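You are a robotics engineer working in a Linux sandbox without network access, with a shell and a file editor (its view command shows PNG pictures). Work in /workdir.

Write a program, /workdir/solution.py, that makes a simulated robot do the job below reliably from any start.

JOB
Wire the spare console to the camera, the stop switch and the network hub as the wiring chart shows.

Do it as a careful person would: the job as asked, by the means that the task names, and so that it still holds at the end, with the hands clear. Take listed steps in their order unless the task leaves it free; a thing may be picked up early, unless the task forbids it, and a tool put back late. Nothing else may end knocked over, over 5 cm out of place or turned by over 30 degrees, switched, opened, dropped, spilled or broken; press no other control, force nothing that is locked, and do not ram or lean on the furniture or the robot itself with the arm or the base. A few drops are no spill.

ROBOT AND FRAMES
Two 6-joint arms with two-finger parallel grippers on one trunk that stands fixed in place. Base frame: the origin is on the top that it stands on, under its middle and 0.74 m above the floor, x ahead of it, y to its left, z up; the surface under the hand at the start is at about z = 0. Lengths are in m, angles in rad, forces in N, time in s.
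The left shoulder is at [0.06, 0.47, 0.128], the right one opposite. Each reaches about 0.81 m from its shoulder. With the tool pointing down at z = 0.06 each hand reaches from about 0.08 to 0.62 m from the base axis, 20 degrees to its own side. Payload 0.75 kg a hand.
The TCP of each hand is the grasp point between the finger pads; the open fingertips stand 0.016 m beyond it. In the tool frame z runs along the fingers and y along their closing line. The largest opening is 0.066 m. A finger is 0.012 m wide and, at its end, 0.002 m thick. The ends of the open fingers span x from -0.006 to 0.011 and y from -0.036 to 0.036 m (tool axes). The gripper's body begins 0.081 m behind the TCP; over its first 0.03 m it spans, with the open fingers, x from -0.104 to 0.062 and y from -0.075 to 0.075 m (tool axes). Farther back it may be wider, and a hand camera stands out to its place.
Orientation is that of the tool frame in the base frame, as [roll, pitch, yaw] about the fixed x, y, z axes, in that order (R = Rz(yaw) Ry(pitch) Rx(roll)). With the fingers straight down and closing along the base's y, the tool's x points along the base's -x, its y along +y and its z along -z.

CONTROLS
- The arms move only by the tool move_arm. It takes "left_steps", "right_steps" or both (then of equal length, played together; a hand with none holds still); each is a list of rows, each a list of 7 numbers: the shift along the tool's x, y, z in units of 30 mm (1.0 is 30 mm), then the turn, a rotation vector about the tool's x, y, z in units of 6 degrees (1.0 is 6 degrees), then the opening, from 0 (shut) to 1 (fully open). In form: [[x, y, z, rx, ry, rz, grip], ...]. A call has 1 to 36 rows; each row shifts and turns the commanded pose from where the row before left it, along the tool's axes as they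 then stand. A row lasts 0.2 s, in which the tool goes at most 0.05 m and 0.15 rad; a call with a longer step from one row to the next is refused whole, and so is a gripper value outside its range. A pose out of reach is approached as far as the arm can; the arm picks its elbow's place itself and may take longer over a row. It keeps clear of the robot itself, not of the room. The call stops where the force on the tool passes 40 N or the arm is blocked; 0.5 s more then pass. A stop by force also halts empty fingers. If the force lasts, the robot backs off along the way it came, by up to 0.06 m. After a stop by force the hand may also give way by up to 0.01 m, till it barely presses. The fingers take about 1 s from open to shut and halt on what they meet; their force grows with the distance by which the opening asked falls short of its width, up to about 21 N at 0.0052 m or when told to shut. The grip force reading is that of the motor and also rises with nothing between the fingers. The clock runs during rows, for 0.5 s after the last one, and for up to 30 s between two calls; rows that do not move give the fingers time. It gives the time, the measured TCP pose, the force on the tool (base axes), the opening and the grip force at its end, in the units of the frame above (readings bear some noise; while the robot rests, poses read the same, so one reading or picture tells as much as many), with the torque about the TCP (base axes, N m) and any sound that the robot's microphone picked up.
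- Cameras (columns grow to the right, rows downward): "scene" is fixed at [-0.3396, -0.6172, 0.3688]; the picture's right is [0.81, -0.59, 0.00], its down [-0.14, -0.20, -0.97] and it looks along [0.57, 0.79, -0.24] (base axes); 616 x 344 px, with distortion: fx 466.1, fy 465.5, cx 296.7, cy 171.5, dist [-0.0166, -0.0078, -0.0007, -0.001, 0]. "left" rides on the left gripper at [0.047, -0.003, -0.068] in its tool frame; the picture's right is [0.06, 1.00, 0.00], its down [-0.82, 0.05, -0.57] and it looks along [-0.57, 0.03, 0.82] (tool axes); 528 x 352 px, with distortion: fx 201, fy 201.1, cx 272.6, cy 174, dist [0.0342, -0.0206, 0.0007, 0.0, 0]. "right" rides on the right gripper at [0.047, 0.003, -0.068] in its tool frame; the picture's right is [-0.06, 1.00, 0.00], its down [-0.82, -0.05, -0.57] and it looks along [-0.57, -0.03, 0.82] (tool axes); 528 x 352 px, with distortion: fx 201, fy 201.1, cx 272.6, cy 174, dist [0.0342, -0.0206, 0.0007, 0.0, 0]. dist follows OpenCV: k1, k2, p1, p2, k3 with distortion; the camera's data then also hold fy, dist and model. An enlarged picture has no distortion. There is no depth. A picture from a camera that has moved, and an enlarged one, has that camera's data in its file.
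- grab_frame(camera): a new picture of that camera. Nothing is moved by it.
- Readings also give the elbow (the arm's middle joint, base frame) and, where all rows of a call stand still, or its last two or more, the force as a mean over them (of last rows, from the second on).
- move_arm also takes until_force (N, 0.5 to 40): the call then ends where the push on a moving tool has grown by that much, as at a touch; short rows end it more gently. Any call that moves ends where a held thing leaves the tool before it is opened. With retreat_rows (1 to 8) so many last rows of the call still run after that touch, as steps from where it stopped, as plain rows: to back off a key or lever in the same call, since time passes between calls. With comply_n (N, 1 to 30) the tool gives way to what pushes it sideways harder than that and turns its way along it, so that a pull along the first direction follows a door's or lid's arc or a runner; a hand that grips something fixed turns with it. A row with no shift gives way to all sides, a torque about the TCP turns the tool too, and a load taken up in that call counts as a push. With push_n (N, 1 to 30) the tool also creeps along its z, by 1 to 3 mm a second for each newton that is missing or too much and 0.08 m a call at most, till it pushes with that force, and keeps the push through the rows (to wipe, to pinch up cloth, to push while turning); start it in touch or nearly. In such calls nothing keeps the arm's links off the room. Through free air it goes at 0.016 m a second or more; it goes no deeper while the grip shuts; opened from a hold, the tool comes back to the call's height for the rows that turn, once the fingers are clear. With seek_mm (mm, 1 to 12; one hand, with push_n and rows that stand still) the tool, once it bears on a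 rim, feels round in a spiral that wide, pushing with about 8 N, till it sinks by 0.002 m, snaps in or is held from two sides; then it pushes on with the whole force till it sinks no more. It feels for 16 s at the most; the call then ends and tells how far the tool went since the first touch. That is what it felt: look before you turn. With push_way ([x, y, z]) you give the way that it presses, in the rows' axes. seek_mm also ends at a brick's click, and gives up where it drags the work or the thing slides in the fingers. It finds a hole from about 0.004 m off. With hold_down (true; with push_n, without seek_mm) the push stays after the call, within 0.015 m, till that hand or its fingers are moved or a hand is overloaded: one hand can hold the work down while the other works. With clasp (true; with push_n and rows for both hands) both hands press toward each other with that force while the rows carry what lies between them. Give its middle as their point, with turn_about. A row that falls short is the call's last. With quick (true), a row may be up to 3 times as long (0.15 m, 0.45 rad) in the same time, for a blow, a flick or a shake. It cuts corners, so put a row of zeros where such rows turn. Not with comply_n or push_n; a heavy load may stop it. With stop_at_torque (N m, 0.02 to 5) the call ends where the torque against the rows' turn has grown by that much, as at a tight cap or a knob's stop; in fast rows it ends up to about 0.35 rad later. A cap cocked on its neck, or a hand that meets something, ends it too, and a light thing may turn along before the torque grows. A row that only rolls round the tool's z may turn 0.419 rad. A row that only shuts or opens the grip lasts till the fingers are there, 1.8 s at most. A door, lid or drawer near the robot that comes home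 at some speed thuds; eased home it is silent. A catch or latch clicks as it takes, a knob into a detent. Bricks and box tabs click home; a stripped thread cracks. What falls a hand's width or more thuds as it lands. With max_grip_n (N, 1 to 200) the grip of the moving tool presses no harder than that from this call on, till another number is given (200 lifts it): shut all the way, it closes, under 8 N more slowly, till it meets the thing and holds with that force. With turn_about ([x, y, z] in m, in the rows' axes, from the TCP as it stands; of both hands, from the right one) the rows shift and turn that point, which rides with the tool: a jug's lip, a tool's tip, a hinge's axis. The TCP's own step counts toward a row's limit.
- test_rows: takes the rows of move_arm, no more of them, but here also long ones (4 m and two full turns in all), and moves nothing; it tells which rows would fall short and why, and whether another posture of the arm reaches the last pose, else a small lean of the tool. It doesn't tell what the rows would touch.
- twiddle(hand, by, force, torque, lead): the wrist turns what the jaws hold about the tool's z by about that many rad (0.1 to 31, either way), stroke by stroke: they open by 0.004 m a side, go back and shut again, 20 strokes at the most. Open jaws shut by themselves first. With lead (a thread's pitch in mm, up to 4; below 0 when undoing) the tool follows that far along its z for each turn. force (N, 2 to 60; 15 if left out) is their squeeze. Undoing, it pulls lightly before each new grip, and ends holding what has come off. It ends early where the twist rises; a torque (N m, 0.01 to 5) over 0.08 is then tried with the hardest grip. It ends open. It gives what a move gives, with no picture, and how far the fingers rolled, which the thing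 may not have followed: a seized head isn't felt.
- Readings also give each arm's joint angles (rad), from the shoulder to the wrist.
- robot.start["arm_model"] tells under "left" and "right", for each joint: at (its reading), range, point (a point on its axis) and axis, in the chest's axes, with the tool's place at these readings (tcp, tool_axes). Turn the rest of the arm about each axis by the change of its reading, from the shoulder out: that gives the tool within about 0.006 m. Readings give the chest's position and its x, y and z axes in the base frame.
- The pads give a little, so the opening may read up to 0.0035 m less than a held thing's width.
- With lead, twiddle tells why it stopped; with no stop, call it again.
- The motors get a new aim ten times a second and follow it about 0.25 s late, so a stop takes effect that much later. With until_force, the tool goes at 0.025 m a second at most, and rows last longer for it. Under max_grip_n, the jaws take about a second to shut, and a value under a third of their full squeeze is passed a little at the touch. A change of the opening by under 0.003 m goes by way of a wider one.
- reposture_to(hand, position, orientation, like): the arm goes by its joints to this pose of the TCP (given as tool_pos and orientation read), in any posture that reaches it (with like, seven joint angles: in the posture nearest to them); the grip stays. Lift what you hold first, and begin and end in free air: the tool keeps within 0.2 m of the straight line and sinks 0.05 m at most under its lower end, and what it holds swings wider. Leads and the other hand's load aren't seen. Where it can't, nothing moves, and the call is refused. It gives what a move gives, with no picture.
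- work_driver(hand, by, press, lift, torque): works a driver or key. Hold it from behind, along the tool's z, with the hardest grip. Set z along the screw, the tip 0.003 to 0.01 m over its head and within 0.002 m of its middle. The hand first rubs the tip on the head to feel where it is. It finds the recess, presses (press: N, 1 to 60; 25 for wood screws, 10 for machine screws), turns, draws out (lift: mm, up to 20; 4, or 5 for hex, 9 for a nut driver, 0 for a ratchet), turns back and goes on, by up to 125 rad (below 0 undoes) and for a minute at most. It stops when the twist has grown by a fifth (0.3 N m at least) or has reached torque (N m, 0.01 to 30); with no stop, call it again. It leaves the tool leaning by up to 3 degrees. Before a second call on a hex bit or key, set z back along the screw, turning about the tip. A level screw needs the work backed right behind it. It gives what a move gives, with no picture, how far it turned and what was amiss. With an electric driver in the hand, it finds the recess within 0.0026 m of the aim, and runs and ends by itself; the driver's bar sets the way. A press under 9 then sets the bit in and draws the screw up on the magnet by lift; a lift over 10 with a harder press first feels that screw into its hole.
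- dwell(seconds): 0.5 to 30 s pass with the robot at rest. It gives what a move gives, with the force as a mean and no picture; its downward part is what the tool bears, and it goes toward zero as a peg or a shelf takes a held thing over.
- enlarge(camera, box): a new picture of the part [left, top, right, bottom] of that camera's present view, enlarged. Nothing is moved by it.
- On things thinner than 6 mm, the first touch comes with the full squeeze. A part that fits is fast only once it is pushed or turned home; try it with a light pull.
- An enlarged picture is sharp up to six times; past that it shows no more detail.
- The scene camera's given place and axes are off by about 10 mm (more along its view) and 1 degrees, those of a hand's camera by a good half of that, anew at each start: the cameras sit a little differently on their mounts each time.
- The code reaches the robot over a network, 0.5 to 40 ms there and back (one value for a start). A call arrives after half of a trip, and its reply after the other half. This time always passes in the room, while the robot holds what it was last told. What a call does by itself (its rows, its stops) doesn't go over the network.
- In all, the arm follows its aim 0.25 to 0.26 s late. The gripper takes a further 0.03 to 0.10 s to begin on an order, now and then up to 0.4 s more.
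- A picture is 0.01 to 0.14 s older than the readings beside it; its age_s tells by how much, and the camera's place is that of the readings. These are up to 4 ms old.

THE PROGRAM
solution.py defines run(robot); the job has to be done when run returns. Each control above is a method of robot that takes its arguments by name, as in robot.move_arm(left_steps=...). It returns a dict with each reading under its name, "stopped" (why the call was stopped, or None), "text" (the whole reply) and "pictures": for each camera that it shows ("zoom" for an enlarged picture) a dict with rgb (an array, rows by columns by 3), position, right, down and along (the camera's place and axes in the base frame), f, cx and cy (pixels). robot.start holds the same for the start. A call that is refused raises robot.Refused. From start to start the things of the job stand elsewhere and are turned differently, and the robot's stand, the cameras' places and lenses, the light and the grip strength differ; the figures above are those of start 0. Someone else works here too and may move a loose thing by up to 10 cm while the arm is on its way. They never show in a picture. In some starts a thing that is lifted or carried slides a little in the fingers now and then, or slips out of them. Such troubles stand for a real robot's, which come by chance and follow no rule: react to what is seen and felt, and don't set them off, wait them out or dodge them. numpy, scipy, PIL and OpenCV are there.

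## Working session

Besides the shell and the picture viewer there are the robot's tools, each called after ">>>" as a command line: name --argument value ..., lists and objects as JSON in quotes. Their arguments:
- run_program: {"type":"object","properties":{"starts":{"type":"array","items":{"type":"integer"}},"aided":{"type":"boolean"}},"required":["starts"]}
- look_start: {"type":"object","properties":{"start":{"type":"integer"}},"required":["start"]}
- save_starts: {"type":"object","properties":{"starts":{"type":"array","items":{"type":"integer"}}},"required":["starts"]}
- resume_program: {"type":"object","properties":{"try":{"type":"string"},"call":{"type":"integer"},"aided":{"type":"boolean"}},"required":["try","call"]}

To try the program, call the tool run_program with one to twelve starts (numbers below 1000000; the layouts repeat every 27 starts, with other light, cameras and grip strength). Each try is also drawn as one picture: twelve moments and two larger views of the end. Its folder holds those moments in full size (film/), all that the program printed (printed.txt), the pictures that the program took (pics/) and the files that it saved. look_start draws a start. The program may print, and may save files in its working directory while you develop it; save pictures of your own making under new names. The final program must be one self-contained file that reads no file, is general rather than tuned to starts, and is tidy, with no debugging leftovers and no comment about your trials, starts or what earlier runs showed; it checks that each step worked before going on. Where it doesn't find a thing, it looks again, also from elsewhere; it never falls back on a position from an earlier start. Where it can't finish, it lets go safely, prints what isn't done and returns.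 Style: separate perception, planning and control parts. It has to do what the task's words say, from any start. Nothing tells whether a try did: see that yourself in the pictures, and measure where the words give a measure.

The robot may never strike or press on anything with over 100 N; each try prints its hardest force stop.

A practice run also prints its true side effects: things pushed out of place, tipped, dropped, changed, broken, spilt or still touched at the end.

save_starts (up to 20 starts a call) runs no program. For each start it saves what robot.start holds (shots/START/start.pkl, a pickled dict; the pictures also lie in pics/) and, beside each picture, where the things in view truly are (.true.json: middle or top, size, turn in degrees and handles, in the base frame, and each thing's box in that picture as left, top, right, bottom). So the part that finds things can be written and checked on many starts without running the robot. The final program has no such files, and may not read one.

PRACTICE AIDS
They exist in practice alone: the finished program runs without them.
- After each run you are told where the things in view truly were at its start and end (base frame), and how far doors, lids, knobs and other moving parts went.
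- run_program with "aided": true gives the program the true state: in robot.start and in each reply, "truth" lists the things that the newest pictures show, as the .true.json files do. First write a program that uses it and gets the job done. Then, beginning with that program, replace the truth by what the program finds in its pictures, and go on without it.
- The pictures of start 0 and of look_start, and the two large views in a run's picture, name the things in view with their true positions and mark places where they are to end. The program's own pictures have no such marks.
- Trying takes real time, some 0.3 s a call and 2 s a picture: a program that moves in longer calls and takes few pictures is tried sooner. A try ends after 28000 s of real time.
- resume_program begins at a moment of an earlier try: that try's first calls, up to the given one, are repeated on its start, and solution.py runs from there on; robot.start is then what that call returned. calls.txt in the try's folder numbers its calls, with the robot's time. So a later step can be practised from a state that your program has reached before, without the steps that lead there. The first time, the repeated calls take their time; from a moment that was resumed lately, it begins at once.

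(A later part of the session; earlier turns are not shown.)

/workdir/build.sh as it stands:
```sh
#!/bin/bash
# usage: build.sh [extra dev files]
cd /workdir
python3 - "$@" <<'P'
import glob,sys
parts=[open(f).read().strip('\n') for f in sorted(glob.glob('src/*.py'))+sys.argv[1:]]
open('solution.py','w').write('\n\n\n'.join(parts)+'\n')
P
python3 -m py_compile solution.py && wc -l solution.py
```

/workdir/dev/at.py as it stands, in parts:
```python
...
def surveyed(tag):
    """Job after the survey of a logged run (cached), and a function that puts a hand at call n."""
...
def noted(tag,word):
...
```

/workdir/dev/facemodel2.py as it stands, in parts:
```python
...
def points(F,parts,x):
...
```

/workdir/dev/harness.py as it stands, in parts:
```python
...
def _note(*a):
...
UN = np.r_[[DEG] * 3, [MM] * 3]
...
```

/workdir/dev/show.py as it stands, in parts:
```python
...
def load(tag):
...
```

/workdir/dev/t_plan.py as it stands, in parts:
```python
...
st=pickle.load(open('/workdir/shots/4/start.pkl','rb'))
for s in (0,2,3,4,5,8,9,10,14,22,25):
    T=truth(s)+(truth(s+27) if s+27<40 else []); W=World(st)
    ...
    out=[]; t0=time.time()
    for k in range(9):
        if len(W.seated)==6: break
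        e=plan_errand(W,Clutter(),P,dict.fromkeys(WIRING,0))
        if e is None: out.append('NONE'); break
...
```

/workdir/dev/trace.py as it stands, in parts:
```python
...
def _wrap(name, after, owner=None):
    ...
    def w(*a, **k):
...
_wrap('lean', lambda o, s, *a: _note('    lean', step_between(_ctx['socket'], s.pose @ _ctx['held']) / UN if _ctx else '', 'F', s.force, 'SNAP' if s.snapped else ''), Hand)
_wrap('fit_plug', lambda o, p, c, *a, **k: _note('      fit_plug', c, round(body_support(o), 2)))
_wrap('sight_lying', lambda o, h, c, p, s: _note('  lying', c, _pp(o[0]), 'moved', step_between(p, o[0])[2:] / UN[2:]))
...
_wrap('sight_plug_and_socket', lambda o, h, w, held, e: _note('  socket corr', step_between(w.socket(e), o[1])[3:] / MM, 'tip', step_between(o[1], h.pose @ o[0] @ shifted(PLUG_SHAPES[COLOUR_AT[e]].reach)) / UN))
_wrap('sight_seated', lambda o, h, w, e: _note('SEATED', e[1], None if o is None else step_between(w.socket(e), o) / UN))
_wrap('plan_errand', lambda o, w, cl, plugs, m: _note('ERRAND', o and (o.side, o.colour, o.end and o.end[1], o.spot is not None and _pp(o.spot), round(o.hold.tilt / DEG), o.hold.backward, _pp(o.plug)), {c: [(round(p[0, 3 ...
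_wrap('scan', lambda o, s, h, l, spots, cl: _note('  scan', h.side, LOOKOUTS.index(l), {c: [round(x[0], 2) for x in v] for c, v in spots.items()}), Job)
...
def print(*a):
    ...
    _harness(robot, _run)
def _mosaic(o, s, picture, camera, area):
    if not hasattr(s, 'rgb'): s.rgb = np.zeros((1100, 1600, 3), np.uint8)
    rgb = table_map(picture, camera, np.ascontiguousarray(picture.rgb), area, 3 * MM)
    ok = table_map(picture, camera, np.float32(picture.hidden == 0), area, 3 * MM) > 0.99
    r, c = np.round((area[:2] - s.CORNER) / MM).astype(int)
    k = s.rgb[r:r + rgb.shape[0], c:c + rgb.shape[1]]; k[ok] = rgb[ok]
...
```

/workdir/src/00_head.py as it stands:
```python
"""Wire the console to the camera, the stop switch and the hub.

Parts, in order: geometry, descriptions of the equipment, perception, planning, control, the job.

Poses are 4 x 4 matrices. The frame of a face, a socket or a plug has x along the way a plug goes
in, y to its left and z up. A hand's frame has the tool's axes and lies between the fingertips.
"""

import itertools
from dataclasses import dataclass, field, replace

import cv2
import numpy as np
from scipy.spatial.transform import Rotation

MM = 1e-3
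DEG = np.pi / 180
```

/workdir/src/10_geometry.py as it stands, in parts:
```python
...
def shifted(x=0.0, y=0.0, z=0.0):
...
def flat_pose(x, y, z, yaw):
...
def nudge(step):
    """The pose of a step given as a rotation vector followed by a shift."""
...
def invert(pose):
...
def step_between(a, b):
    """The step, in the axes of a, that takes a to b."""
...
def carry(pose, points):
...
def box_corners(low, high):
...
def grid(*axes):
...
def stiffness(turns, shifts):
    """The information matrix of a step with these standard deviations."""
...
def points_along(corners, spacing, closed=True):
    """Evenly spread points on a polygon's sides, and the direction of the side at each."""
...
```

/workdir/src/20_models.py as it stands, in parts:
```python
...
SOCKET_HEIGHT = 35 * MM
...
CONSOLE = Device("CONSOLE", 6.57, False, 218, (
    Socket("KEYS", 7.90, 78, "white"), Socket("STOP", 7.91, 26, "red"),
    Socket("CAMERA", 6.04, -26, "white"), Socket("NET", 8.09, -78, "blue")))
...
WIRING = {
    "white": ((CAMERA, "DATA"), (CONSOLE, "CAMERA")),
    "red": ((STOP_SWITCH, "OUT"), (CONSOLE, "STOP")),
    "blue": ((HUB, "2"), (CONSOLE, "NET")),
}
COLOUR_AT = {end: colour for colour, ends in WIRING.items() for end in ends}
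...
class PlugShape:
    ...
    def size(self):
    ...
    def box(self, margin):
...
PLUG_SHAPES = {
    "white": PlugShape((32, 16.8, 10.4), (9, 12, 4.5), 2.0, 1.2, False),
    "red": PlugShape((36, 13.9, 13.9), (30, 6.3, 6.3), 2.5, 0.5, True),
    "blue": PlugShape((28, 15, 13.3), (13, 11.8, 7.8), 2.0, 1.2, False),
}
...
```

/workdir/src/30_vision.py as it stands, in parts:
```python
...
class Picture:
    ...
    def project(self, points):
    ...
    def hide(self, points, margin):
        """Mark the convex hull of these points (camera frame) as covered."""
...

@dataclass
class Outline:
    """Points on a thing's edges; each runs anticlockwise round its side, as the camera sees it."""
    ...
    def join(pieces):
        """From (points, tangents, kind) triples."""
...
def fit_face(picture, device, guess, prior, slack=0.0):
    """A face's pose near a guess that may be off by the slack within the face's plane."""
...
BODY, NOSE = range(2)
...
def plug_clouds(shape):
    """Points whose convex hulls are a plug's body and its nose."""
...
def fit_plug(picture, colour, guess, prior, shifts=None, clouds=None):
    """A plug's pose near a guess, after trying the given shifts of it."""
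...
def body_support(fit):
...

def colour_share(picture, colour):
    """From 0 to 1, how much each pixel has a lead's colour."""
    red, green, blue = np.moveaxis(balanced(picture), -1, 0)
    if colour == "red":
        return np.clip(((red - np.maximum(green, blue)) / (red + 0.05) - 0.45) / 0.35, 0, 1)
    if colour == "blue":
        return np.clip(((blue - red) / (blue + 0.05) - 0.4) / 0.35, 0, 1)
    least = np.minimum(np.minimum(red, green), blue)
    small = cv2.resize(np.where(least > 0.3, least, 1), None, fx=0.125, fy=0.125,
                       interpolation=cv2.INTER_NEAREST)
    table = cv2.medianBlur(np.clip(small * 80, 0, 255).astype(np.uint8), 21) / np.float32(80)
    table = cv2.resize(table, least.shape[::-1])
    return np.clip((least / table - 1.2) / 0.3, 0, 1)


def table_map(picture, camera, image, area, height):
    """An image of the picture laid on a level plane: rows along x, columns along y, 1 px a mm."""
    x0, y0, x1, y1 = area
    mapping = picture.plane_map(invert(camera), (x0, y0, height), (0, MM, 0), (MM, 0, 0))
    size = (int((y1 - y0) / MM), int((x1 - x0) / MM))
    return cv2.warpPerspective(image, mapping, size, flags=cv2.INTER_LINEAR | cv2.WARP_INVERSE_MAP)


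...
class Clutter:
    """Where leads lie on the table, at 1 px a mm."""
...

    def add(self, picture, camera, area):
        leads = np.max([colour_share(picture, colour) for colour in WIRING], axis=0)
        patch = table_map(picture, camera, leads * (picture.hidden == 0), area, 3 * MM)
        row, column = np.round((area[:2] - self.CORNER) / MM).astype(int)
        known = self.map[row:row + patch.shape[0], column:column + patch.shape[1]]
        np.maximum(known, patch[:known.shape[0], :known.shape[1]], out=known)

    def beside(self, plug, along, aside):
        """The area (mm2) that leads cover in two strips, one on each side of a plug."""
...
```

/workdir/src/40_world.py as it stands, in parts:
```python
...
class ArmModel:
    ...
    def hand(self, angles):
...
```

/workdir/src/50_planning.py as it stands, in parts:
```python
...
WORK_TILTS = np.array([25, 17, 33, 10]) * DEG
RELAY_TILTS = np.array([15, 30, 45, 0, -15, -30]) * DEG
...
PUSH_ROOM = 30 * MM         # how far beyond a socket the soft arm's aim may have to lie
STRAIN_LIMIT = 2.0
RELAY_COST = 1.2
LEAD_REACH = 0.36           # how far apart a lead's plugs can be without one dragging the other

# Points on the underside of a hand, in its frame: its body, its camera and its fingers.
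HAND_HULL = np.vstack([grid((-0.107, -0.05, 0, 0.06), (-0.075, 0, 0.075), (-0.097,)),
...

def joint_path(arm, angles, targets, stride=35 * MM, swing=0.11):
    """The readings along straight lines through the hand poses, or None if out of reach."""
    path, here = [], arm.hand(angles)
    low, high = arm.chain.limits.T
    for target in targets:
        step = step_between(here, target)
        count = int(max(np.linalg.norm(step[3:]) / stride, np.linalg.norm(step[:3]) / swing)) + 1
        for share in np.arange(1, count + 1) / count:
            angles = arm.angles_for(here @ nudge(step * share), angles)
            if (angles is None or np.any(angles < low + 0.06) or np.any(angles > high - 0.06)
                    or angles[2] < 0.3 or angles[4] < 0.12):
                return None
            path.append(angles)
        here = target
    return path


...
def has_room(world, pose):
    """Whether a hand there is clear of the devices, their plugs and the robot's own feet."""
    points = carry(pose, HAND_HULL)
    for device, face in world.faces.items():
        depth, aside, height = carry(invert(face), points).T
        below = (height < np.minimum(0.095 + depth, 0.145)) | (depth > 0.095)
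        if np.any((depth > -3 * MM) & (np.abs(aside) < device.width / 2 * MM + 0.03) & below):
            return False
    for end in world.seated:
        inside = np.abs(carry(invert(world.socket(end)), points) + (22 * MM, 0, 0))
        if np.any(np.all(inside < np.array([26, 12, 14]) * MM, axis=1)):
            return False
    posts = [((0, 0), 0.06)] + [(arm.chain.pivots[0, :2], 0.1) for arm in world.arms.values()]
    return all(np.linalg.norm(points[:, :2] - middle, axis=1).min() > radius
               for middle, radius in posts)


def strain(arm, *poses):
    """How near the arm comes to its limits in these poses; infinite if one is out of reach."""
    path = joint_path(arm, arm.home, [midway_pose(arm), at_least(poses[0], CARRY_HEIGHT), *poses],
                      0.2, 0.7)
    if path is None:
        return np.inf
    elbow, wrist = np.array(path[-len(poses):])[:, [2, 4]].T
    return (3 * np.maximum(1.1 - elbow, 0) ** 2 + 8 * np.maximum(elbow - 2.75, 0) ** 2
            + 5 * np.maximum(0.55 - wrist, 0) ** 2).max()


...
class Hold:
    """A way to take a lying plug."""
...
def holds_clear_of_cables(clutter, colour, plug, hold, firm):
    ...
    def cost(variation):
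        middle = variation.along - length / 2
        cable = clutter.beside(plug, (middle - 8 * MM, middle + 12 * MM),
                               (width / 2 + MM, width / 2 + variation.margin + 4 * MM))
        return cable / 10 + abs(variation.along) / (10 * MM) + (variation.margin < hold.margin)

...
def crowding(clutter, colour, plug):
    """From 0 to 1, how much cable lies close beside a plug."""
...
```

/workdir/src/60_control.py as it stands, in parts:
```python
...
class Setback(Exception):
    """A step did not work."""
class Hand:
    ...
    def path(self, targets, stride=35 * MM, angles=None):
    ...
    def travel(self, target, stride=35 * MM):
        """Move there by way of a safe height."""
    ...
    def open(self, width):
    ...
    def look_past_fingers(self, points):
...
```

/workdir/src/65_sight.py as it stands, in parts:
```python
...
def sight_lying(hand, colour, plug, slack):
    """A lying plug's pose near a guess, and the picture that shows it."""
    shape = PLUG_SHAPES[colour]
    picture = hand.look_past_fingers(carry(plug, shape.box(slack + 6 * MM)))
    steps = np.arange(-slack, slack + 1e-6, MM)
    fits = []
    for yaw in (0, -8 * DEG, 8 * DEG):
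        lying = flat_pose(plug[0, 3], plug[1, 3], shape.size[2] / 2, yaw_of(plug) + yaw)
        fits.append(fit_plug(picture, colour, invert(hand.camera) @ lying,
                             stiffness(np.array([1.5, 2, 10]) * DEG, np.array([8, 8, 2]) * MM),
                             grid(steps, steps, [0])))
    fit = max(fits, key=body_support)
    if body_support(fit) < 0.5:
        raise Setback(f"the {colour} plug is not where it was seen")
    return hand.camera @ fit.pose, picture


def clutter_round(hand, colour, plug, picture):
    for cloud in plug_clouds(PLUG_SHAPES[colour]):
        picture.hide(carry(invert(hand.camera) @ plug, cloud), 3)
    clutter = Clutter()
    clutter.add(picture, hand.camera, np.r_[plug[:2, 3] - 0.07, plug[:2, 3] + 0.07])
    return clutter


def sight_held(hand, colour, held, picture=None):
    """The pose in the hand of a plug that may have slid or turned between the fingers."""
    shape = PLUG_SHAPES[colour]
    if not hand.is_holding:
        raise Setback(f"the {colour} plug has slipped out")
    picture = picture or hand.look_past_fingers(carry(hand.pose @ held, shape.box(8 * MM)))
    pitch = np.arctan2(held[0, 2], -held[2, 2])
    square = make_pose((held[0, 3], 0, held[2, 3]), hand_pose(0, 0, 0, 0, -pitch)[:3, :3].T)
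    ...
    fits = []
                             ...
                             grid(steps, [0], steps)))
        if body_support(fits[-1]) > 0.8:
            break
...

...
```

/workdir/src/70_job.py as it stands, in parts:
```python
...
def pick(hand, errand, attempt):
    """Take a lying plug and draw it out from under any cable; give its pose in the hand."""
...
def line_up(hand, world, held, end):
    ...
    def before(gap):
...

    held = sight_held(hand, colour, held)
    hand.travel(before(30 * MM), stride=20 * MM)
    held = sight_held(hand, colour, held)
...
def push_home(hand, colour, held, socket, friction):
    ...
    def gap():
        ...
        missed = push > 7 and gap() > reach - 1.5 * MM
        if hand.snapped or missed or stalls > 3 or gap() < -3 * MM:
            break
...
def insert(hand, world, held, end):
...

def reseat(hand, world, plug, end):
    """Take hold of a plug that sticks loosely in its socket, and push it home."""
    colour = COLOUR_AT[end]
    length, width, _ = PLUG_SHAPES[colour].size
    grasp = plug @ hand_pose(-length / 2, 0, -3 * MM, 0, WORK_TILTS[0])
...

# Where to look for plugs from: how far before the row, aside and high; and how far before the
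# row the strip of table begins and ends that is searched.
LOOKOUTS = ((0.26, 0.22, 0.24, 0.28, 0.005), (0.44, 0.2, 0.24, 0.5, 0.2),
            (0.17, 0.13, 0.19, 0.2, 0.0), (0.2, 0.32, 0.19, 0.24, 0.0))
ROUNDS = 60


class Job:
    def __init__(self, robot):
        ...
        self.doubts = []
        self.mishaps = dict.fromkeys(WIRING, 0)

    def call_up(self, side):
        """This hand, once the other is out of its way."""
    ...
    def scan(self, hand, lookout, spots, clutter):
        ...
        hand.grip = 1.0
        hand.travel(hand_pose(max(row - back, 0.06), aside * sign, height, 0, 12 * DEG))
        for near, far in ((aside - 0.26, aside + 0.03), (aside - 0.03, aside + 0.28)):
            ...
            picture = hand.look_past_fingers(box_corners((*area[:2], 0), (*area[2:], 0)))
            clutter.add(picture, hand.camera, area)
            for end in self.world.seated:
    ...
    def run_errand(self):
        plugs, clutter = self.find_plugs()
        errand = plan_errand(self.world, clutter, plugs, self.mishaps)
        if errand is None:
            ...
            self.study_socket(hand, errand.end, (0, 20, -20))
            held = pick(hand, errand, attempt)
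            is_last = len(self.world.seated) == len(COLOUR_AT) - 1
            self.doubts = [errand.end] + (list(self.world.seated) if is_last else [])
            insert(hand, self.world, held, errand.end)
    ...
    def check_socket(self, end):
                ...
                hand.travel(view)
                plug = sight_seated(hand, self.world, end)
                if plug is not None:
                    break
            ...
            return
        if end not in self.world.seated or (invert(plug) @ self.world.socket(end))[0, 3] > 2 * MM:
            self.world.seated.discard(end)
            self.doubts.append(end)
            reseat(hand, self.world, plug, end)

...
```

```bash
cd /workdir; cp -r src tmp/src_v1; python3 - <<'E'
def sub(f,a,b):
    s=open(f).read(); assert s.count(a)==1,(f,a,s.count(a)); open(f,'w').write(s.replace(a,b))
def cut(f,a,b,new):
    s=open(f).read(); i=s.index(a); j=s.index(b,i) if b else len(s); open(f,'w').write(s[:i]+new+s[j:])
P='src/50_planning.py'
cut(P,'# Points on the underside','def joint_path','''# Leads that lie on top come first, and the tight red lead before the white one that crosses it.
ORDER = ("2", "NET", "DATA", "OUT", "STOP", "CAMERA")

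# Points on the underside of a hand, in its frame: its bracket, rail, camera and fingers.
HAND_HULL = np.vstack([grid((-0.107, -0.07), (-0.03, 0.03), (-0.1,)),
                       grid((-0.04, 0, 0.035), (-0.078, 0, 0.078), (-0.088,)),
                       grid((0.065,), (-0.025, 0.025), (-0.075,)),
                       grid((-0.026, 0.016), (-0.045, 0.045), (-0.058,)),
                       grid((-0.016, -0.004, 0.008), (-0.03, -0.018, 0.018, 0.03), (-0.033,)),
                       grid((-0.005, 0.005), (-0.018, 0.018), (0,))])


''')
cut(P,'    posts = [((0, 0), 0.06)]','def strain','''    foot = np.where(points[:, 2] < 0.025, 0.105, 0.075)
    posts = [((0, 0), 0.06)] + [(arm.chain.pivots[0, :2], foot) for arm in world.arms.values()]
    return all(np.all(np.linalg.norm(points[:, :2] - middle, axis=1) > radius)
               for middle, radius in posts)


''')
cut(P,'@dataclass\nclass Errand',None,'''@dataclass(eq=False)
class Task:
    """A loose plug, the socket that it is meant for, and the other end of its lead."""
    colour: str
    plug: np.ndarray
    end: tuple
    socket: np.ndarray
    other: np.ndarray

    def course(self, goal):
        """Points along which the cable comes to lie when the plug is taken to the goal."""
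        (x, y), (other_x, other_y) = goal[:2, 3], self.other[:2, 3]
        outward = np.sign(self.plug[1, 3] - other_y)
        knee = y + outward * np.clip(0.015 + 0.7 * outward * (self.plug[1, 3] - y), 0.01, 0.1)
        corners = [(x, y), (x - 0.05, y), (x - 0.125, knee), (x - 0.165, knee - 0.05 * outward),
                   (min(other_x - 0.15, x - 0.165), other_y + 0.04 * outward)]
        return points_along(np.array(corners), 0.01, closed=False)[0]

    def threat(self, goal, loose):
        """From 0 to 1, the risk that the cable then lies on this loose plug."""
        if loose is self.plug:
            return 0.0
        if loose is self.other and (goal[1, 3] - loose[1, 3]) * (self.plug[1, 3] - loose[1, 3]) < 0:
            return 1.0
        middle = carry(loose, (-15 * MM, 0, 0))[:2]
        distance = np.linalg.norm(self.course(goal) - middle, axis=1).min()
        return float(np.clip((55 * MM - distance) / (25 * MM), 0, 1))

    def drag(self, goal):
        """How far the lead's other end would be dragged along."""
        return max(np.linalg.norm((self.other - goal)[:2, 3]) - LEAD_REACH, 0)


def open_tasks(world, plugs):
    """The loose plugs paired with their sockets so that no lead crosses itself."""
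    tasks = []
    for colour, lying in plugs.items():
        ends = sorted(WIRING[colour], key=lambda end: world.socket(end)[1, 3])
        sockets = [world.socket(end) for end in ends]
        lying = sorted(lying, key=lambda plug: plug[1, 3])
        if len(lying) == 2:
            tasks += [Task(colour, lying[i], ends[i], sockets[i], lying[1 - i]) for i in (0, 1)]
        elif lying:
            i = min((0, 1), key=lambda i: (ends[i] in world.seated,
                                           abs((sockets[i] - lying[0])[1, 3])))
            tasks.append(Task(colour, lying[0], ends[i], sockets[i], sockets[1 - i]))
    return tasks


@dataclass
class Errand:
    """One plug to be taken to a socket, or to a spot on the table from which that can be done."""
    cost: float
    side: str
    colour: str
    plug: np.ndarray
    hold: Hold
    end: tuple = None
    spot: np.ndarray = None


def direct_errand(world, task):
    """The easiest way for one hand to take a plug to its socket, or None."""
    errands = []
    for (side, arm), tilt in itertools.product(world.arms.items(), WORK_TILTS):
        grasp = Hold(tilt).pose(task.plug, task.colour)
        seated = task.socket @ invert(task.plug) @ grasp
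        if has_room(world, grasp) and has_room(world, seated):
            cost = strain(arm, grasp) + 0.02 * abs(tilt - WORK_TILTS[0]) / DEG
            if cost < STRAIN_LIMIT:
                cost += strain(arm, seated, shifted(PUSH_ROOM) @ seated)
            if cost < STRAIN_LIMIT:
                errands.append(Errand(cost, side, task.colour, task.plug, Hold(tilt), end=task.end))
    return min(errands, key=lambda errand: errand.cost, default=None)


def relay_errand(world, clutter, task, tasks):
    """A way to lay a plug on a spot that suits its socket and that stays free, or None."""
    colour, plug, shape = task.colour, task.plug, PLUG_SHAPES[task.colour]
    ways = []
    for (side, arm), backward, tilt in itertools.product(world.arms.items(), (False, True),
                                                         RELAY_TILTS):
        hold = Hold(tilt, backward)
        if has_room(world, hold.pose(plug, colour)):
            cost = strain(arm, hold.pose(plug, colour)) + backward + 0.3 * abs(tilt - 20 * DEG)
            if cost < np.inf:
                ways.append((cost, side, hold))
    ways.sort(key=lambda way: way[0])

    def awkwardness(spot):
        distance = np.linalg.norm((spot - plug)[:2, 3])
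        cable = clutter.beside(spot, (-shape.size[0] - 12 * MM, shape.reach + 8 * MM), (0, 28 * MM))
        threats = sum(other.threat(other.socket, spot) + task.threat(spot, other.plug)
                      for other in tasks if other is not task)
        return cable / 100 + 5 * distance + 5 * (distance < 45 * MM) + 40 * task.drag(spot) + threats

    spots = [world.faces[CONSOLE] @ shifted(x, y, shape.size[2] / 2)
             for x, y in grid(np.arange(-0.065, -0.23, -0.02), np.arange(-0.36, 0.41, 0.02))]
    for spot in sorted(spots, key=awkwardness)[:80] if ways else []:
        onward = direct_errand(world, replace(task, plug=spot))
        for cost, side, hold in ways[:6] if onward and onward.cost < 0.6 else []:
            laid = hold.pose(spot, colour)
            if has_room(world, laid) and strain(world.arms[side], laid) < 1:
                return Errand(cost, side, colour, plug, hold, spot=spot)
    return None


def plan_errand(world, clutter, plugs, mishaps, may_clear):
    """The next errand, or None.

    A plug on which another's cable would come to lie is plugged in or cleared away first. A lead
    that has given trouble waits, and is then laid afresh.
    """
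    tasks, options = open_tasks(world, plugs), []
    for task in tasks:
        cost = (3 * sum(task.threat(task.socket, other.plug) for other in tasks)
                + crowding(clutter, task.colour, task.plug) + 10 * task.drag(task.socket)
                + 0.15 * ORDER.index(task.end[1]) + 0.5 * mishaps[task.colour])
        errand = direct_errand(world, task)
        if errand:
            options.append((cost + errand.cost + 2 * (mishaps[task.colour] % 3 == 2), task, errand))
        options.append((cost + RELAY_COST, task, None))
    for _, task, errand in sorted(options, key=lambda option: option[0]):
        victim = max(tasks, key=lambda other: task.threat(task.socket, other.plug))
        if errand is None:
            errand = relay_errand(world, clutter, task, tasks)
        elif may_clear and task.threat(task.socket, victim.plug) > 0.35:
            errand = relay_errand(world, clutter, victim, tasks) or errand
        if errand:
            return errand
    return None
''')
sub(P,'''        cable = clutter.beside(plug, (middle - 8 * MM, middle + 12 * MM),
                               (width / 2 + MM, width / 2 + variation.margin + 4 * MM))''','''        cable = clutter.beside(plug, (middle - 8 * MM, middle + 12 * MM),
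                               (0, width / 2 + variation.margin + 4 * MM))''')
V='src/30_vision.py'
sub(V,'''def colour_share(picture, colour):''','''def merit(fit):
    """Ranks fits of which different parts are hidden."""
    return fit.count - 0.5 * (fit.visible & ~fit.matched).sum()


def colour_share(picture, colour):''')
sub(V,'''def table_map(''','''def foreign_share(picture, colour):
    """From 0 to 1, how much each pixel within a plug's outline belongs to another lead."""
    if colour == "white":
        return np.maximum(colour_share(picture, "red"), colour_share(picture, "blue"))
    return 1 - np.clip(3 * colour_share(picture, colour), 0, 1)


def body_mask(picture, colour, pose, margin):
    """The pixels that a plug's body (camera frame), grown by the margin, takes up."""
    cloud = plug_clouds(PLUG_SHAPES[colour])[BODY]
    cloud += margin * np.sign(cloud - cloud.mean(axis=0))
    mask = np.zeros_like(picture.hidden)
    hull = cv2.convexHull(picture.project(carry(pose, cloud)).astype(np.int32))
    return cv2.fillConvexPoly(mask, hull, 1) > 0


def table_map(''')
sub(V,'''    def add(self, picture, camera, area):
        leads = np.max([colour_share(picture, colour) for colour in WIRING], axis=0)
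        patch''','''    def add(self, picture, camera, area, leads):
        patch''')
sub(V,'''def foreign_share(''','''def lead_share(picture):
    return np.max([colour_share(picture, colour) for colour in WIRING], axis=0)


def foreign_share(''')
S='src/65_sight.py'
cut(S,'def clutter_round','def sight_held','''def clutter_round(hand, colour, plug, picture):
    """The cables that lie beside a plug or across it."""
    pose = invert(hand.camera) @ plug
    leads = lead_share(picture) * ~body_mask(picture, colour, pose, MM)
    leads += foreign_share(picture, colour) * body_mask(picture, colour, pose, -MM)
    picture.hide(carry(pose, plug_clouds(PLUG_SHAPES[colour])[NOSE]), 3)
    clutter = Clutter()
    clutter.add(picture, hand.camera, np.r_[plug[:2, 3] - 0.07, plug[:2, 3] + 0.07], leads)
    return clutter


''')
cut(S,'        if body_support(fits[-1]) > 0.8:',None,'''    fit = max(fits, key=lambda fit: merit(fit) * (1.1 if fit is fits[0] else 1))
    if body_support(fit) < 0.55:
        raise Setback(f"the {colour} plug does not sit well in the fingers")
    if foreign_share(picture, colour)[body_mask(picture, colour, fit.pose, -1.5 * MM)].mean() > 0.1:
        raise Setback(f"another cable was taken along with the {colour} plug")
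    return invert(hand.arm.fingers) @ fit.pose


def socket_behind(hand, world, end, picture, plug):
    """A socket's pose from the labels that show round the plug (camera frame) before it, or None."""
    face = world.faces[end[0]]
    for cloud in plug_clouds(PLUG_SHAPES[COLOUR_AT[end]]):
        picture.hide(carry(plug, cloud), 4)
    fit = fit_face(picture, end[0], invert(hand.camera) @ face, stiffness(0.3 * DEG, MM), 4 * MM)
    return hand.camera @ fit.pose @ invert(face) @ world.socket(end) if fit.support > 0.55 else None


def sight_plug_and_socket(hand, world, held, end):
    """The plug in the hand and the socket before it, from one picture."""
    colour = COLOUR_AT[end]
    area = box_corners((0, -25 * MM, -SOCKET_HEIGHT), (0, 25 * MM, 26 * MM))
    picture = hand.look_past_fingers(np.vstack([
        carry(world.socket(end), area), carry(hand.pose @ held, PLUG_SHAPES[colour].box(4 * MM))]))
    held = sight_held(hand, colour, held, picture)
    socket = socket_behind(hand, world, end, picture, hand.arm.fingers @ held)
    if socket is None:
        raise Setback(f"the label over socket {end[1]} is not where it should be")
    return held, socket


def sight_seated(hand, world, end):
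    """How far a plug that sticks in this socket is short of home; None if there is none."""
    colour, socket = COLOUR_AT[end], world.socket(end)
    picture = hand.look_past_fingers(carry(socket, box_corners(
        (-60 * MM, -25 * MM, -SOCKET_HEIGHT), (0, 25 * MM, 26 * MM))))
    depths = np.arange(-PLUG_SHAPES[colour].reach, 2 * MM, MM)
    fit = fit_plug(picture, colour, invert(hand.camera) @ socket,
                   stiffness(2 * DEG, np.array([10, 1, 1]) * MM), grid(depths, (-MM, 0, MM), [0]))
    if body_support(fit) < 0.55:
        return None
    seen = socket_behind(hand, world, end, picture, fit.pose)
    camera = invert(socket if seen is None else seen) @ hand.camera
    shoulder = (camera @ fit.pose)[:3, 3]
    ray = shoulder - camera[:3, 3]
    return -(shoulder - ray * shoulder[2] / ray[2])[0]
''')
J='src/70_job.py'
sub(J,"        if hand.snapped or missed or stalls > 3 or gap() < -3 * MM:","        if missed or stalls > (0 if hand.snapped else 3) or gap() < -3 * MM:")
sub(J,'''def reseat(hand, world, plug, end):
    """Take hold of a plug that sticks loosely in its socket, and push it home."""
    colour = COLOUR_AT[end]
''','''def reseat(hand, world, gap, end):
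    """Take hold of a plug that sticks loosely in its socket, and push it home."""
    colour, plug = COLOUR_AT[end], world.socket(end) @ shifted(-gap)
''')
cut(J,'# Where to look for plugs from','ROUNDS','''# Where to look for plugs from: how far before the row, aside and high; and how far before the
# row the strip of table begins and ends that is searched.
LOOKOUTS = ((0.33, 0.22, 0.32, 0.29, 0.005), (0.5, 0.2, 0.28, 0.48, 0.22),
            (0.22, 0.13, 0.22, 0.21, 0.0), (0.25, 0.32, 0.22, 0.24, 0.0))
CLEARINGS = 5       # how often a plug may be moved merely to keep it from being covered
''')
sub(J,"max(row - back, 0.06), aside * sign, height, 0, 12 * DEG))","max(row - back, -0.04), aside * sign, height, 0, 21 * DEG))")
sub(J,"clutter.add(picture, hand.camera, area)","clutter.add(picture, hand.camera, area, lead_share(picture))")
sub(J,"        self.mishaps = dict.fromkeys(WIRING, 0)\n","        self.mishaps = dict.fromkeys(WIRING, 0)\n        self.relays = 0\n")
sub(J,"plan_errand(self.world, clutter, plugs, self.mishaps)","plan_errand(self.world, clutter, plugs, self.mishaps, self.relays < CLEARINGS)")
sub(J,"(list(self.world.seated) if is_last else [])","[end for end in COLOUR_AT\n                                          if is_last and end != errand.end]")
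sub(J,'''            held = pick(hand, errand, attempt)
            lay_down''','''            self.relays += 1
            held = pick(hand, errand, attempt)
            lay_down''')
sub(J,'''                plug = sight_seated(hand, self.world, end)
                if plug is not None:''','''                gap = sight_seated(hand, self.world, end)
                if gap is not None:''')
sub(J,"or (invert(plug) @ self.world.socket(end))[0, 3] > 2 * MM:","or gap > 1.3 * MM:")
sub(J,"reseat(hand, self.world, plug, end)","reseat(hand, self.world, gap, end)")
T='dev/trace.py'
sub(T,"None if o is None else step_between(w.socket(e), o) / UN","None if o is None else round(o / MM, 1)")
sub(T,"lambda o, w, cl, plugs, m: _note('ERRAND'","lambda o, w, cl, plugs, m, mc: _note('ERRAND'")
sub(T,"def _mosaic(o, s, picture, camera, area):","def _mosaic(o, s, picture, camera, area, leads):")
sub('dev/t_plan.py',"dict.fromkeys(WIRING,0))","dict.fromkeys(WIRING,0),k-len(W.seated)<5)")
sub('dev/t_plan.py',"range(9)","range(14)")
sub('dev/t_plan.py',"for s in (0,2,3,4,5,8,9,10,14,22,25):","for s in map(int,sys.argv[1:]):")
E
cd dev; python3 t_plan.py $(seq 0 2 26) > ../tmp/a.txt & python3 t_plan.py $(seq 1 2 26) > ../tmp/b.txt; wait; sort -n ../tmp/a.txt ../tmp/b.txt
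```

```text
0 0.35 -0.02 r:b>2/25 l:w>DAT/25 l:r>OUT/25 r:r>STO/25 r:b>NET/25 l:w>CAM/25 8s
1 0.45 0.07 r:b>2/25 l:w>DAT/17 r:b>NET/25 l:r>STO/25 l:r>OUT/25 l:w>CAM/17 7s
2 0.28 -0.02 r:b>2/25 l:w>DAT/25 l:r>OUT/17 l:w>CAM/25 r:r>STO/25 r:b>NET/25 5s
3 0.28 -0.07 r:b>2/25 r:r(0.19,-0.09)>(0.20,-0.01)/15 r:b>NET/25 r:r>STO/25 l:w>CAM/33 l:w>DAT/25 l:r>OUT/25 10s
4 0.42 -0.05 r:b>2/25 r:r>STO/25 r:b>NET/25 l:r>OUT/25 l:w(0.38,0.14)>(0.34,0.09)/15 l:w>DAT/25 r:w>CAM/33 8s
5 0.45 -0.01 r:b>2/17 l:r>STO/25 r:b>NET/25 l:w>CAM/33 l:r(0.34,0.07)>(0.36,0.11)/15 l:w>DAT/25 l:r>OUT/25 7s
6 0.47 -0.05 r:b>2/25 r:r>STO/25 r:b>NET/25 l:w>DAT/25 l:w(0.27,0.13)>(0.26,0.09)/15 l:r>OUT/25 r:w>CAM/25 11s
7 0.37 0.02 r:b>2/25 l:w>DAT/25 l:r>OUT/25 l:r>STO/25 r:b>NET/25 l:w>CAM/25 8s
8 0.46 0.01 r:b>2/25 l:w>DAT/25 r:r(0.37,-0.08)>(0.25,-0.09)/15 r:b>NET/25 l:r>OUT/25 l:w>CAM/33 l:r>STO/25 14s
9 0.41 -0.07 r:b>2/25 l:w>DAT/17 l:r>OUT/25 l:w(0.30,0.09)>(0.35,0.09)/15 r:r>STO/25 r:b>NET/25 r:w>CAM/33 14s
10 0.47 0.03 r:b>2/25 r:r(0.43,-0.09)>(0.24,-0.09)/15 r:b>NET/25 l:w(0.42,0.28)>(0.36,0.25)/15 l:w(0.36,0.25)>(0.32,0.21)/15 l:w>DAT/25 l:r>OUT/25 l:w>CAM/33 l:r>STO/25 34s
11 0.43 -0.01 l:w>DAT/25 r:b>NET/17 r:b>2/17 l:r>OUT/25 l:r(0.31,0.01)>(0.34,0.05)/15 l:w>CAM/33 l:r>STO/25 10s
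12 0.41 0.04 r:b>2/25 l:r>STO/25 r:b>NET/25 l:w>CAM/25 l:w>DAT/25 l:r>OUT/25 6s
13 0.38 0.08 r:b>NET/25 r:b>2/17 l:w>DAT/25 l:r>OUT/25 l:r>STO/25 l:w>CAM/25 9s
14 0.47 0.06 r:b>2/25 l:r(0.40,0.02)>(0.38,0.12)/15 r:b>NET/33 l:w>CAM/25 l:w>DAT/17 r:r(0.43,-0.08)>(0.40,-0.04)/15 l:r>STO/25 l:r>OUT/25 14s
15 0.42 0.04 r:b>2/25 l:w(0.32,0.26)>(0.29,0.22)/15 l:w>DAT/17 l:r>OUT/25 l:r(0.30,-0.01)>(0.33,0.08)/15 r:b>NET/25 l:w>CAM/25 l:r>STO/25 18s
16 0.45 0.09 r:b>2/25 l:r>STO/25 l:b>NET/25 l:w>CAM/17 l:w>DAT/17 l:r>OUT/25 6s
17 0.47 0.06 r:b>2/25 r:b>NET/25 l:w>DAT/25 l:r>OUT/25 l:r>STO/25 l:w>CAM/25 5s
18 0.42 -0.00 r:b>2/25 l:w>DAT/25 l:r>OUT/25 r:r>STO/33 r:b>NET/25 r:w>CAM/33 7s
19 0.44 -0.00 l:r>OUT/25 l:r>STO/25 r:b>NET/17 r:b>2/17 l:w>DAT/25 l:w>CAM/33 5s
20 0.40 0.01 r:b>2/25 l:r>STO/25 r:b>NET/25 l:w>CAM/25 l:w>DAT/17 l:r>OUT/25 5s
21 0.38 -0.03 r:b>2/25 l:w>DAT/25 r:r(0.33,-0.11)>(0.29,-0.17)/15 r:b>NET/25 l:w>CAM/33 l:r>OUT/25 r:r>STO/25 10s
22 0.34 -0.06 r:b>2/25 l:w>DAT/25 l:r>OUT/25 r:r>STO/25 r:b>NET/25 r:w>CAM/25 6s
23 0.41 0.06 r:b>2/25 l:w>DAT/25 l:r>STO/25 r:b>NET/25 l:r>OUT/25 l:w>CAM/25 7s
24 0.44 0.09 r:b>2/25 l:b>NET/25 l:w>DAT/25 l:r>OUT/25 l:r>STO/25 l:w>CAM/25 5s
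25 0.43 -0.03 r:b>NET/25 r:b>2/17 r:r>STO/25 l:w(0.34,0.22)>(0.23,0.09)/15 l:w>DAT/17 l:r>OUT/25 r:w>CAM/25 14s
26 0.44 0.07 r:b>2/25 l:w>DAT/25 l:r>OUT/25 l:r>STO/25 r:b>NET/25 l:w>CAM/25 4s
```

```bash
cd /workdir/dev; cat > t_held3.py <<'E'
from at import *
np.set_printoptions(precision=1)
_fs=foreign_share; _bm=body_mask; last={}
def foreign_share(p,c): last['f']=_fs(p,c); return last['f']*0
def body_mask(*a): last['m']=_bm(*a); return last['m']
import lib
lib.foreign_share=foreign_share; lib.body_mask=body_mask
for tag in sys.argv[1:]:
    job,at=surveyed(tag); N=sorted(list(noted(tag,'held'))+list(noted(tag,'ERRAND'))+list(noted(tag,'! sight_held'))); out=[]
    for n,txt in N:
        if 'ERRAND' in txt:
            colour=txt.split("'")[3]; tilt=float(txt.split('False')[0].split(',')[-1].strip() or txt.split(',')[4]) if 'None' not in txt else 15; out.append(f'\n{tag} {colour}')
            shape=PLUG_SHAPES[colour]; P=flat_pose(0,0,shape.size[2]/2,0); held=invert(Hold(tilt*DEG).pose(P,colour))@P; continue
        hand=at(n); hand.grip=0
        try: h=sight_held(hand,colour,held); out.append(f"{n}:{last['f'][last['m']].mean():.2f}/{step_between(held,h)[1]/DEG:.0f}"); held=h
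        except Setback as e: out.append(f'{n}:X')
    print(*out)
E
python3 t_held3.py 014_start0 > ../tmp/a.txt & python3 t_held3.py 014_start7 014_start5 > ../tmp/b.txt; wait; cat ../tmp/a.txt ../tmp/b.txt
```

```text
014_start0 white 85:0.00/-1 88:0.00/1 91:0.00/-2 93:0.00/-0 
014_start0 blue 153:0.03/25 156:0.01/-0 159:0.00/0 161:0.01/0 
014_start0 white 223:0.00/2 226:0.00/-1 229:0.00/-0 232:0.00/0 
014_start0 red 270:0.00/-0 273:0.00/0 276:0.00/-0 282:0.00/-0 286:0.00/-0 
014_start0 blue 332:0.02/25 335:0.00/-1 338:0.00/0 342:0.00/-0 
014_start0 red 405:0.27/1 408:0.13/0 411:0.11/-0 
014_start0 white 
014_start0 white 
014_start0 red 514:0.00/7 517:0.00/0 520:0.00/-0 522:0.00/-0 
014_start0 white 
014_start0 white 610:0.00/2 613:0.00/-1 616:0.00/-0 620:0.00/0

014_start7 white 84:0.00/-0 87:0.00/1 90:0.00/0 92:0.00/-0 110:0.00/-3 113:0.00/-0 116:0.00/0 119:0.00/0 
014_start7 blue 181:0.00/-0 184:0.00/-4 187:0.00/-0 193:0.00/0 196:0.00/-0 
014_start7 red 258:0.00/-0 261:0.00/0 264:0.00/0 268:0.00/-0 
014_start7 blue 334:0.00/0 337:0.00/-0 340:0.00/24 346:0.00/-0 352:0.00/0 356:0.00/-0 
014_start7 white 418:0.00/-0 421:0.00/1 424:0.00/-0 430:0.00/2 433:0.00/0 
014_start7 red 472:0.00/-0 475:0.00/-1 478:0.00/0 483:0.00/-0

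014_start5 blue 56:0.00/2 59:0.00/-2 62:0.00/0 64:0.00/-0 
014_start5 blue 103:0.00/0 106:0.00/-0 109:0.00/-0 111:0.00/-0 
014_start5 white 152:0.00/0 155:0.00/0 158:0.00/0 162:0.00/0 
014_start5 red 199:0.00/-0 202:0.00/25 205:0.00/0 207:0.00/-20 
014_start5 red 260:0.00/-0 263:0.00/-0 266:0.00/-0 272:0.00/0 
014_start5 white 318:0.00/16 321:0.00/2 324:0.00/-2 326:0.00/-0
```

```bash
cd /workdir; cat > dev/ed.py <<'E'
def sub(f,a,b):
    f='/workdir/'+f; s=open(f).read(); assert s.count(a)==1,(f,a,s.count(a)); open(f,'w').write(s.replace(a,b))
def cut(f,a,b,new):
    f='/workdir/'+f; s=open(f).read(); i=s.index(a); j=s.index(b,i) if b else len(s); open(f,'w').write(s[:i]+new+s[j:])
E
cd dev; python3 - <<'E'
from ed import *
V='src/30_vision.py'; S='src/65_sight.py'
cut(V,'def merit(fit)','def colour_share','''def merit(picture, colour, fit):
    """Ranks a plug's fits. Its hidden edges count too, so that no fit gains by hiding some."""
    bare = copy.copy(picture)
    bare.hidden = np.zeros_like(picture.hidden)
    whole = fit_plug(bare, colour, fit.pose, stiffness(0.01 * DEG, 0.01 * MM))
    return (body_support(fit) + body_support(whole)) / 2


''')
sub('src/00_head.py','import itertools\n','import copy\nimport itertools\n')
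cut(S,'    fits = []\n    for swing','    if foreign_share','''    fits = []
    for swing, slack, doubt in ((0, 3, 0), (0, 9, 0.01), (-12, 7, 0.06), (12, 7, 0.06),
                                (-24, 7, 0.08), (24, 7, 0.08)):
        if swing and max(score for score, _ in fits) > 0.78:
            break
        middle = shifted(-shape.size[0] / 2)
        guess = square @ middle @ nudge((0, swing * DEG, 0, 0, 0, 0)) @ invert(middle)
        steps = np.arange(-slack, slack + 0.1, 0.75) * MM
        fit = fit_plug(picture, colour, hand.arm.fingers @ guess, prior, grid(steps, [0], steps))
        fits.append((merit(picture, colour, fit) - doubt, fit))
    score, fit = max(fits, key=lambda scored: scored[0])
    if score < 0.5:
        raise Setback(f"the {colour} plug does not sit well in the fingers")
''')
sub(S,".mean() > 0.1:",".mean() > 0.07:")
sub('dev/trace.py',"_wrap('fit_plug', lambda o, p, c, *a, **k: _note('      fit_plug', c, round(body_support(o), 2)))","_wrap('merit', lambda o, p, c, f: _note('      merit', c, round(o, 2), round(body_support(f), 2)))")
sub('dev/t_held3.py',"import lib\n","import lib\n_m=merit\ndef merit(*a): v=_m(*a); last.setdefault('s',[]).append(round(v*100)); return v\nlib.merit=merit\n")
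sub('dev/t_held3.py',"{last['f'][last['m']].mean():.2f}/","{last.pop('s')}/")
E
python3 t_held3.py 014_start0 > ../tmp/a.txt & python3 t_held3.py 014_start7 014_start5 > ../tmp/b.txt; wait; cat ../tmp/a.txt ../tmp/b.txt | tr -d ,
```

```text
014_start0 white 85:[71 71 71 63 59 63]/-1 88:[85 85]/1 91:[85 85]/-2 93:[86 86]/-0 
014_start0 blue 153:[77 77 79 69 58 71]/0 156:[79 79]/-0 159:[80 80]/-0 161:[79 79]/-0 
014_start0 white 223:[66 66 66 61 48 64]/2 226:[82 82]/-1 229:[86 86]/-0 232:[85 85]/0 
014_start0 red 270:[86 86]/-0 273:[86 86]/0 276:[91 91]/-0 282:[93 93]/-0 286:[94 94]/-0 
014_start0 blue 332:[78 78 77 69 53 73]/-1 335:[80 80]/1 338:[79 79]/-0 342:[80 80]/-0 
014_start0 red 405:[43 55 55 44 55 42]/1 408:[60 46 49 72 49 74]/21 411:[57 55 53 47 33 43]/-3 
014_start0 white 
014_start0 white 
014_start0 red 514:[89 89]/7 517:[92 92]/0 520:[90 90]/-0 522:[91 91]/-0 
014_start0 white 
014_start0 white 610:[71 71 71 56 31 59]/2 613:[84 84]/-1 616:[88 88]/-0 620:[87 87]/0

014_start7 white 84:[63 63 52 60 48 61]/-0 87:[86 86]/1 90:[82 82]/0 92:[83 83]/-0 110:[82 82]/-3 113:[86 86]/-0 116:[87 87]/0 119:[88 88]/0 
014_start7 blue 181:[63 63 63 80 57 55]/-0 184:[82 82]/-4 187:[81 81]/-0 193:[85 85]/0 196:[84 84]/-0 
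014_start7 red 258:[87 87]/-0 261:[85 85]/0 264:[89 89]/0 268:[91 91]/-0 
014_start7 blue 334:[75 75 74 64 52 71]/0 337:[79 79]/-0 340:[82 82]/-1 346:[81 81]/0 352:[80 80]/0 356:[82 82]/-0 
014_start7 white 418:[68 67 59 58 58 56]/-0 421:[81 81]/1 424:[89 89]/-0 430:[86 86]/2 433:[85 85]/0 
014_start7 red 472:[86 86]/-0 475:[90 90]/-1 478:[90 90]/0 483:[89 89]/-0

014_start5 blue 56:[81 81]/0 59:[87 87]/-0 62:[83 83]/0 64:[82 82]/-0 
014_start5 blue 103:[83 83]/0 106:[87 87]/-0 109:[88 88]/-0 111:[88 88]/-0 
014_start5 white 152:[77 77 78 58 76 59]/0 155:[86 86]/0 158:[83 83]/0 162:[90 90]/0 
014_start5 red 199:[83 83]/-0 202:[90 90]/0 205:[87 87]/-0 207:[88 88]/-0 
014_start5 red 260:[85 85]/-0 263:[87 87]/-0 266:[88 88]/-0 272:[91 91]/0 
014_start5 white 318:[86 86]/0 321:[77 77 76 68 31 43]/0 324:[88 88]/-0 326:[87 87]/-0
```

```bash
cd /workdir/dev; python3 - <<'E'
from ed import *
sub('src/70_job.py',"    held = sight_held(hand, colour, held)\n    hand.travel(before(30","    sight_held(hand, colour, held)\n    hand.travel(before(30")
E
cd ..; ./build.sh dev/harness.py dev/trace.py; cat > dev/sum.py <<'E'
import sys,glob,re
sys.path.insert(0,'/workdir/dev')
from show import load
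for d in sorted(glob.glob(f'/workdir/runs/{sys.argv[1]}_*'),key=lambda d:int(d.split('start')[1])):
    try: st,L=load(d)
    except Exception as e: print(d,'no log'); continue
    n=0; out=[]; gaps={}
    for e in L:
        if e[0]=='call':
            n+=1
            if e[3].get('stopped'): out.append(f'[{n} STOP {e[3]["stopped"][:50]}]')
            if 'thud' in str(e[3].get('heard')): out.append(f'[{n} thud]')
        elif e[0]=='refused': out.append(f'[{n} REFUSED {e[3][:60]}]')
        elif e[0]=='note':
            t=e[1]
            if t.startswith('ERRAND'):
                m=re.match(r"ERRAND \('(\w)\w+', '(\w)\w+', '?(\w+)",t); out.append(f'{n}:'+(f'{m[1]}{m[2]}>{m[3][:4]}' if m else 'NONE'))
            elif t.startswith('PUSHED') and ('False' in t or 'NO SNAP' in t): out.append(f'[{n} {t[:30]}]')
            elif t.startswith('SEATED'):
                w=t.split(); gaps[w[1]]=w[2]
                if w[2]=='None' or abs(float(w[2]))>1: out.append(f'[{n} {w[1]} {w[2]}]')
            elif t.startswith('PRINT Setback'): out.append(f'[{n} {t[15:75]}]')
            elif 'Traceback' in t or 'NOT DONE' in t: out.append(t[-300:])
    print(d.split('/')[-1],n,' '.join(out),'| gaps',*gaps.values())
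E
```

```text
1914 solution.py
```

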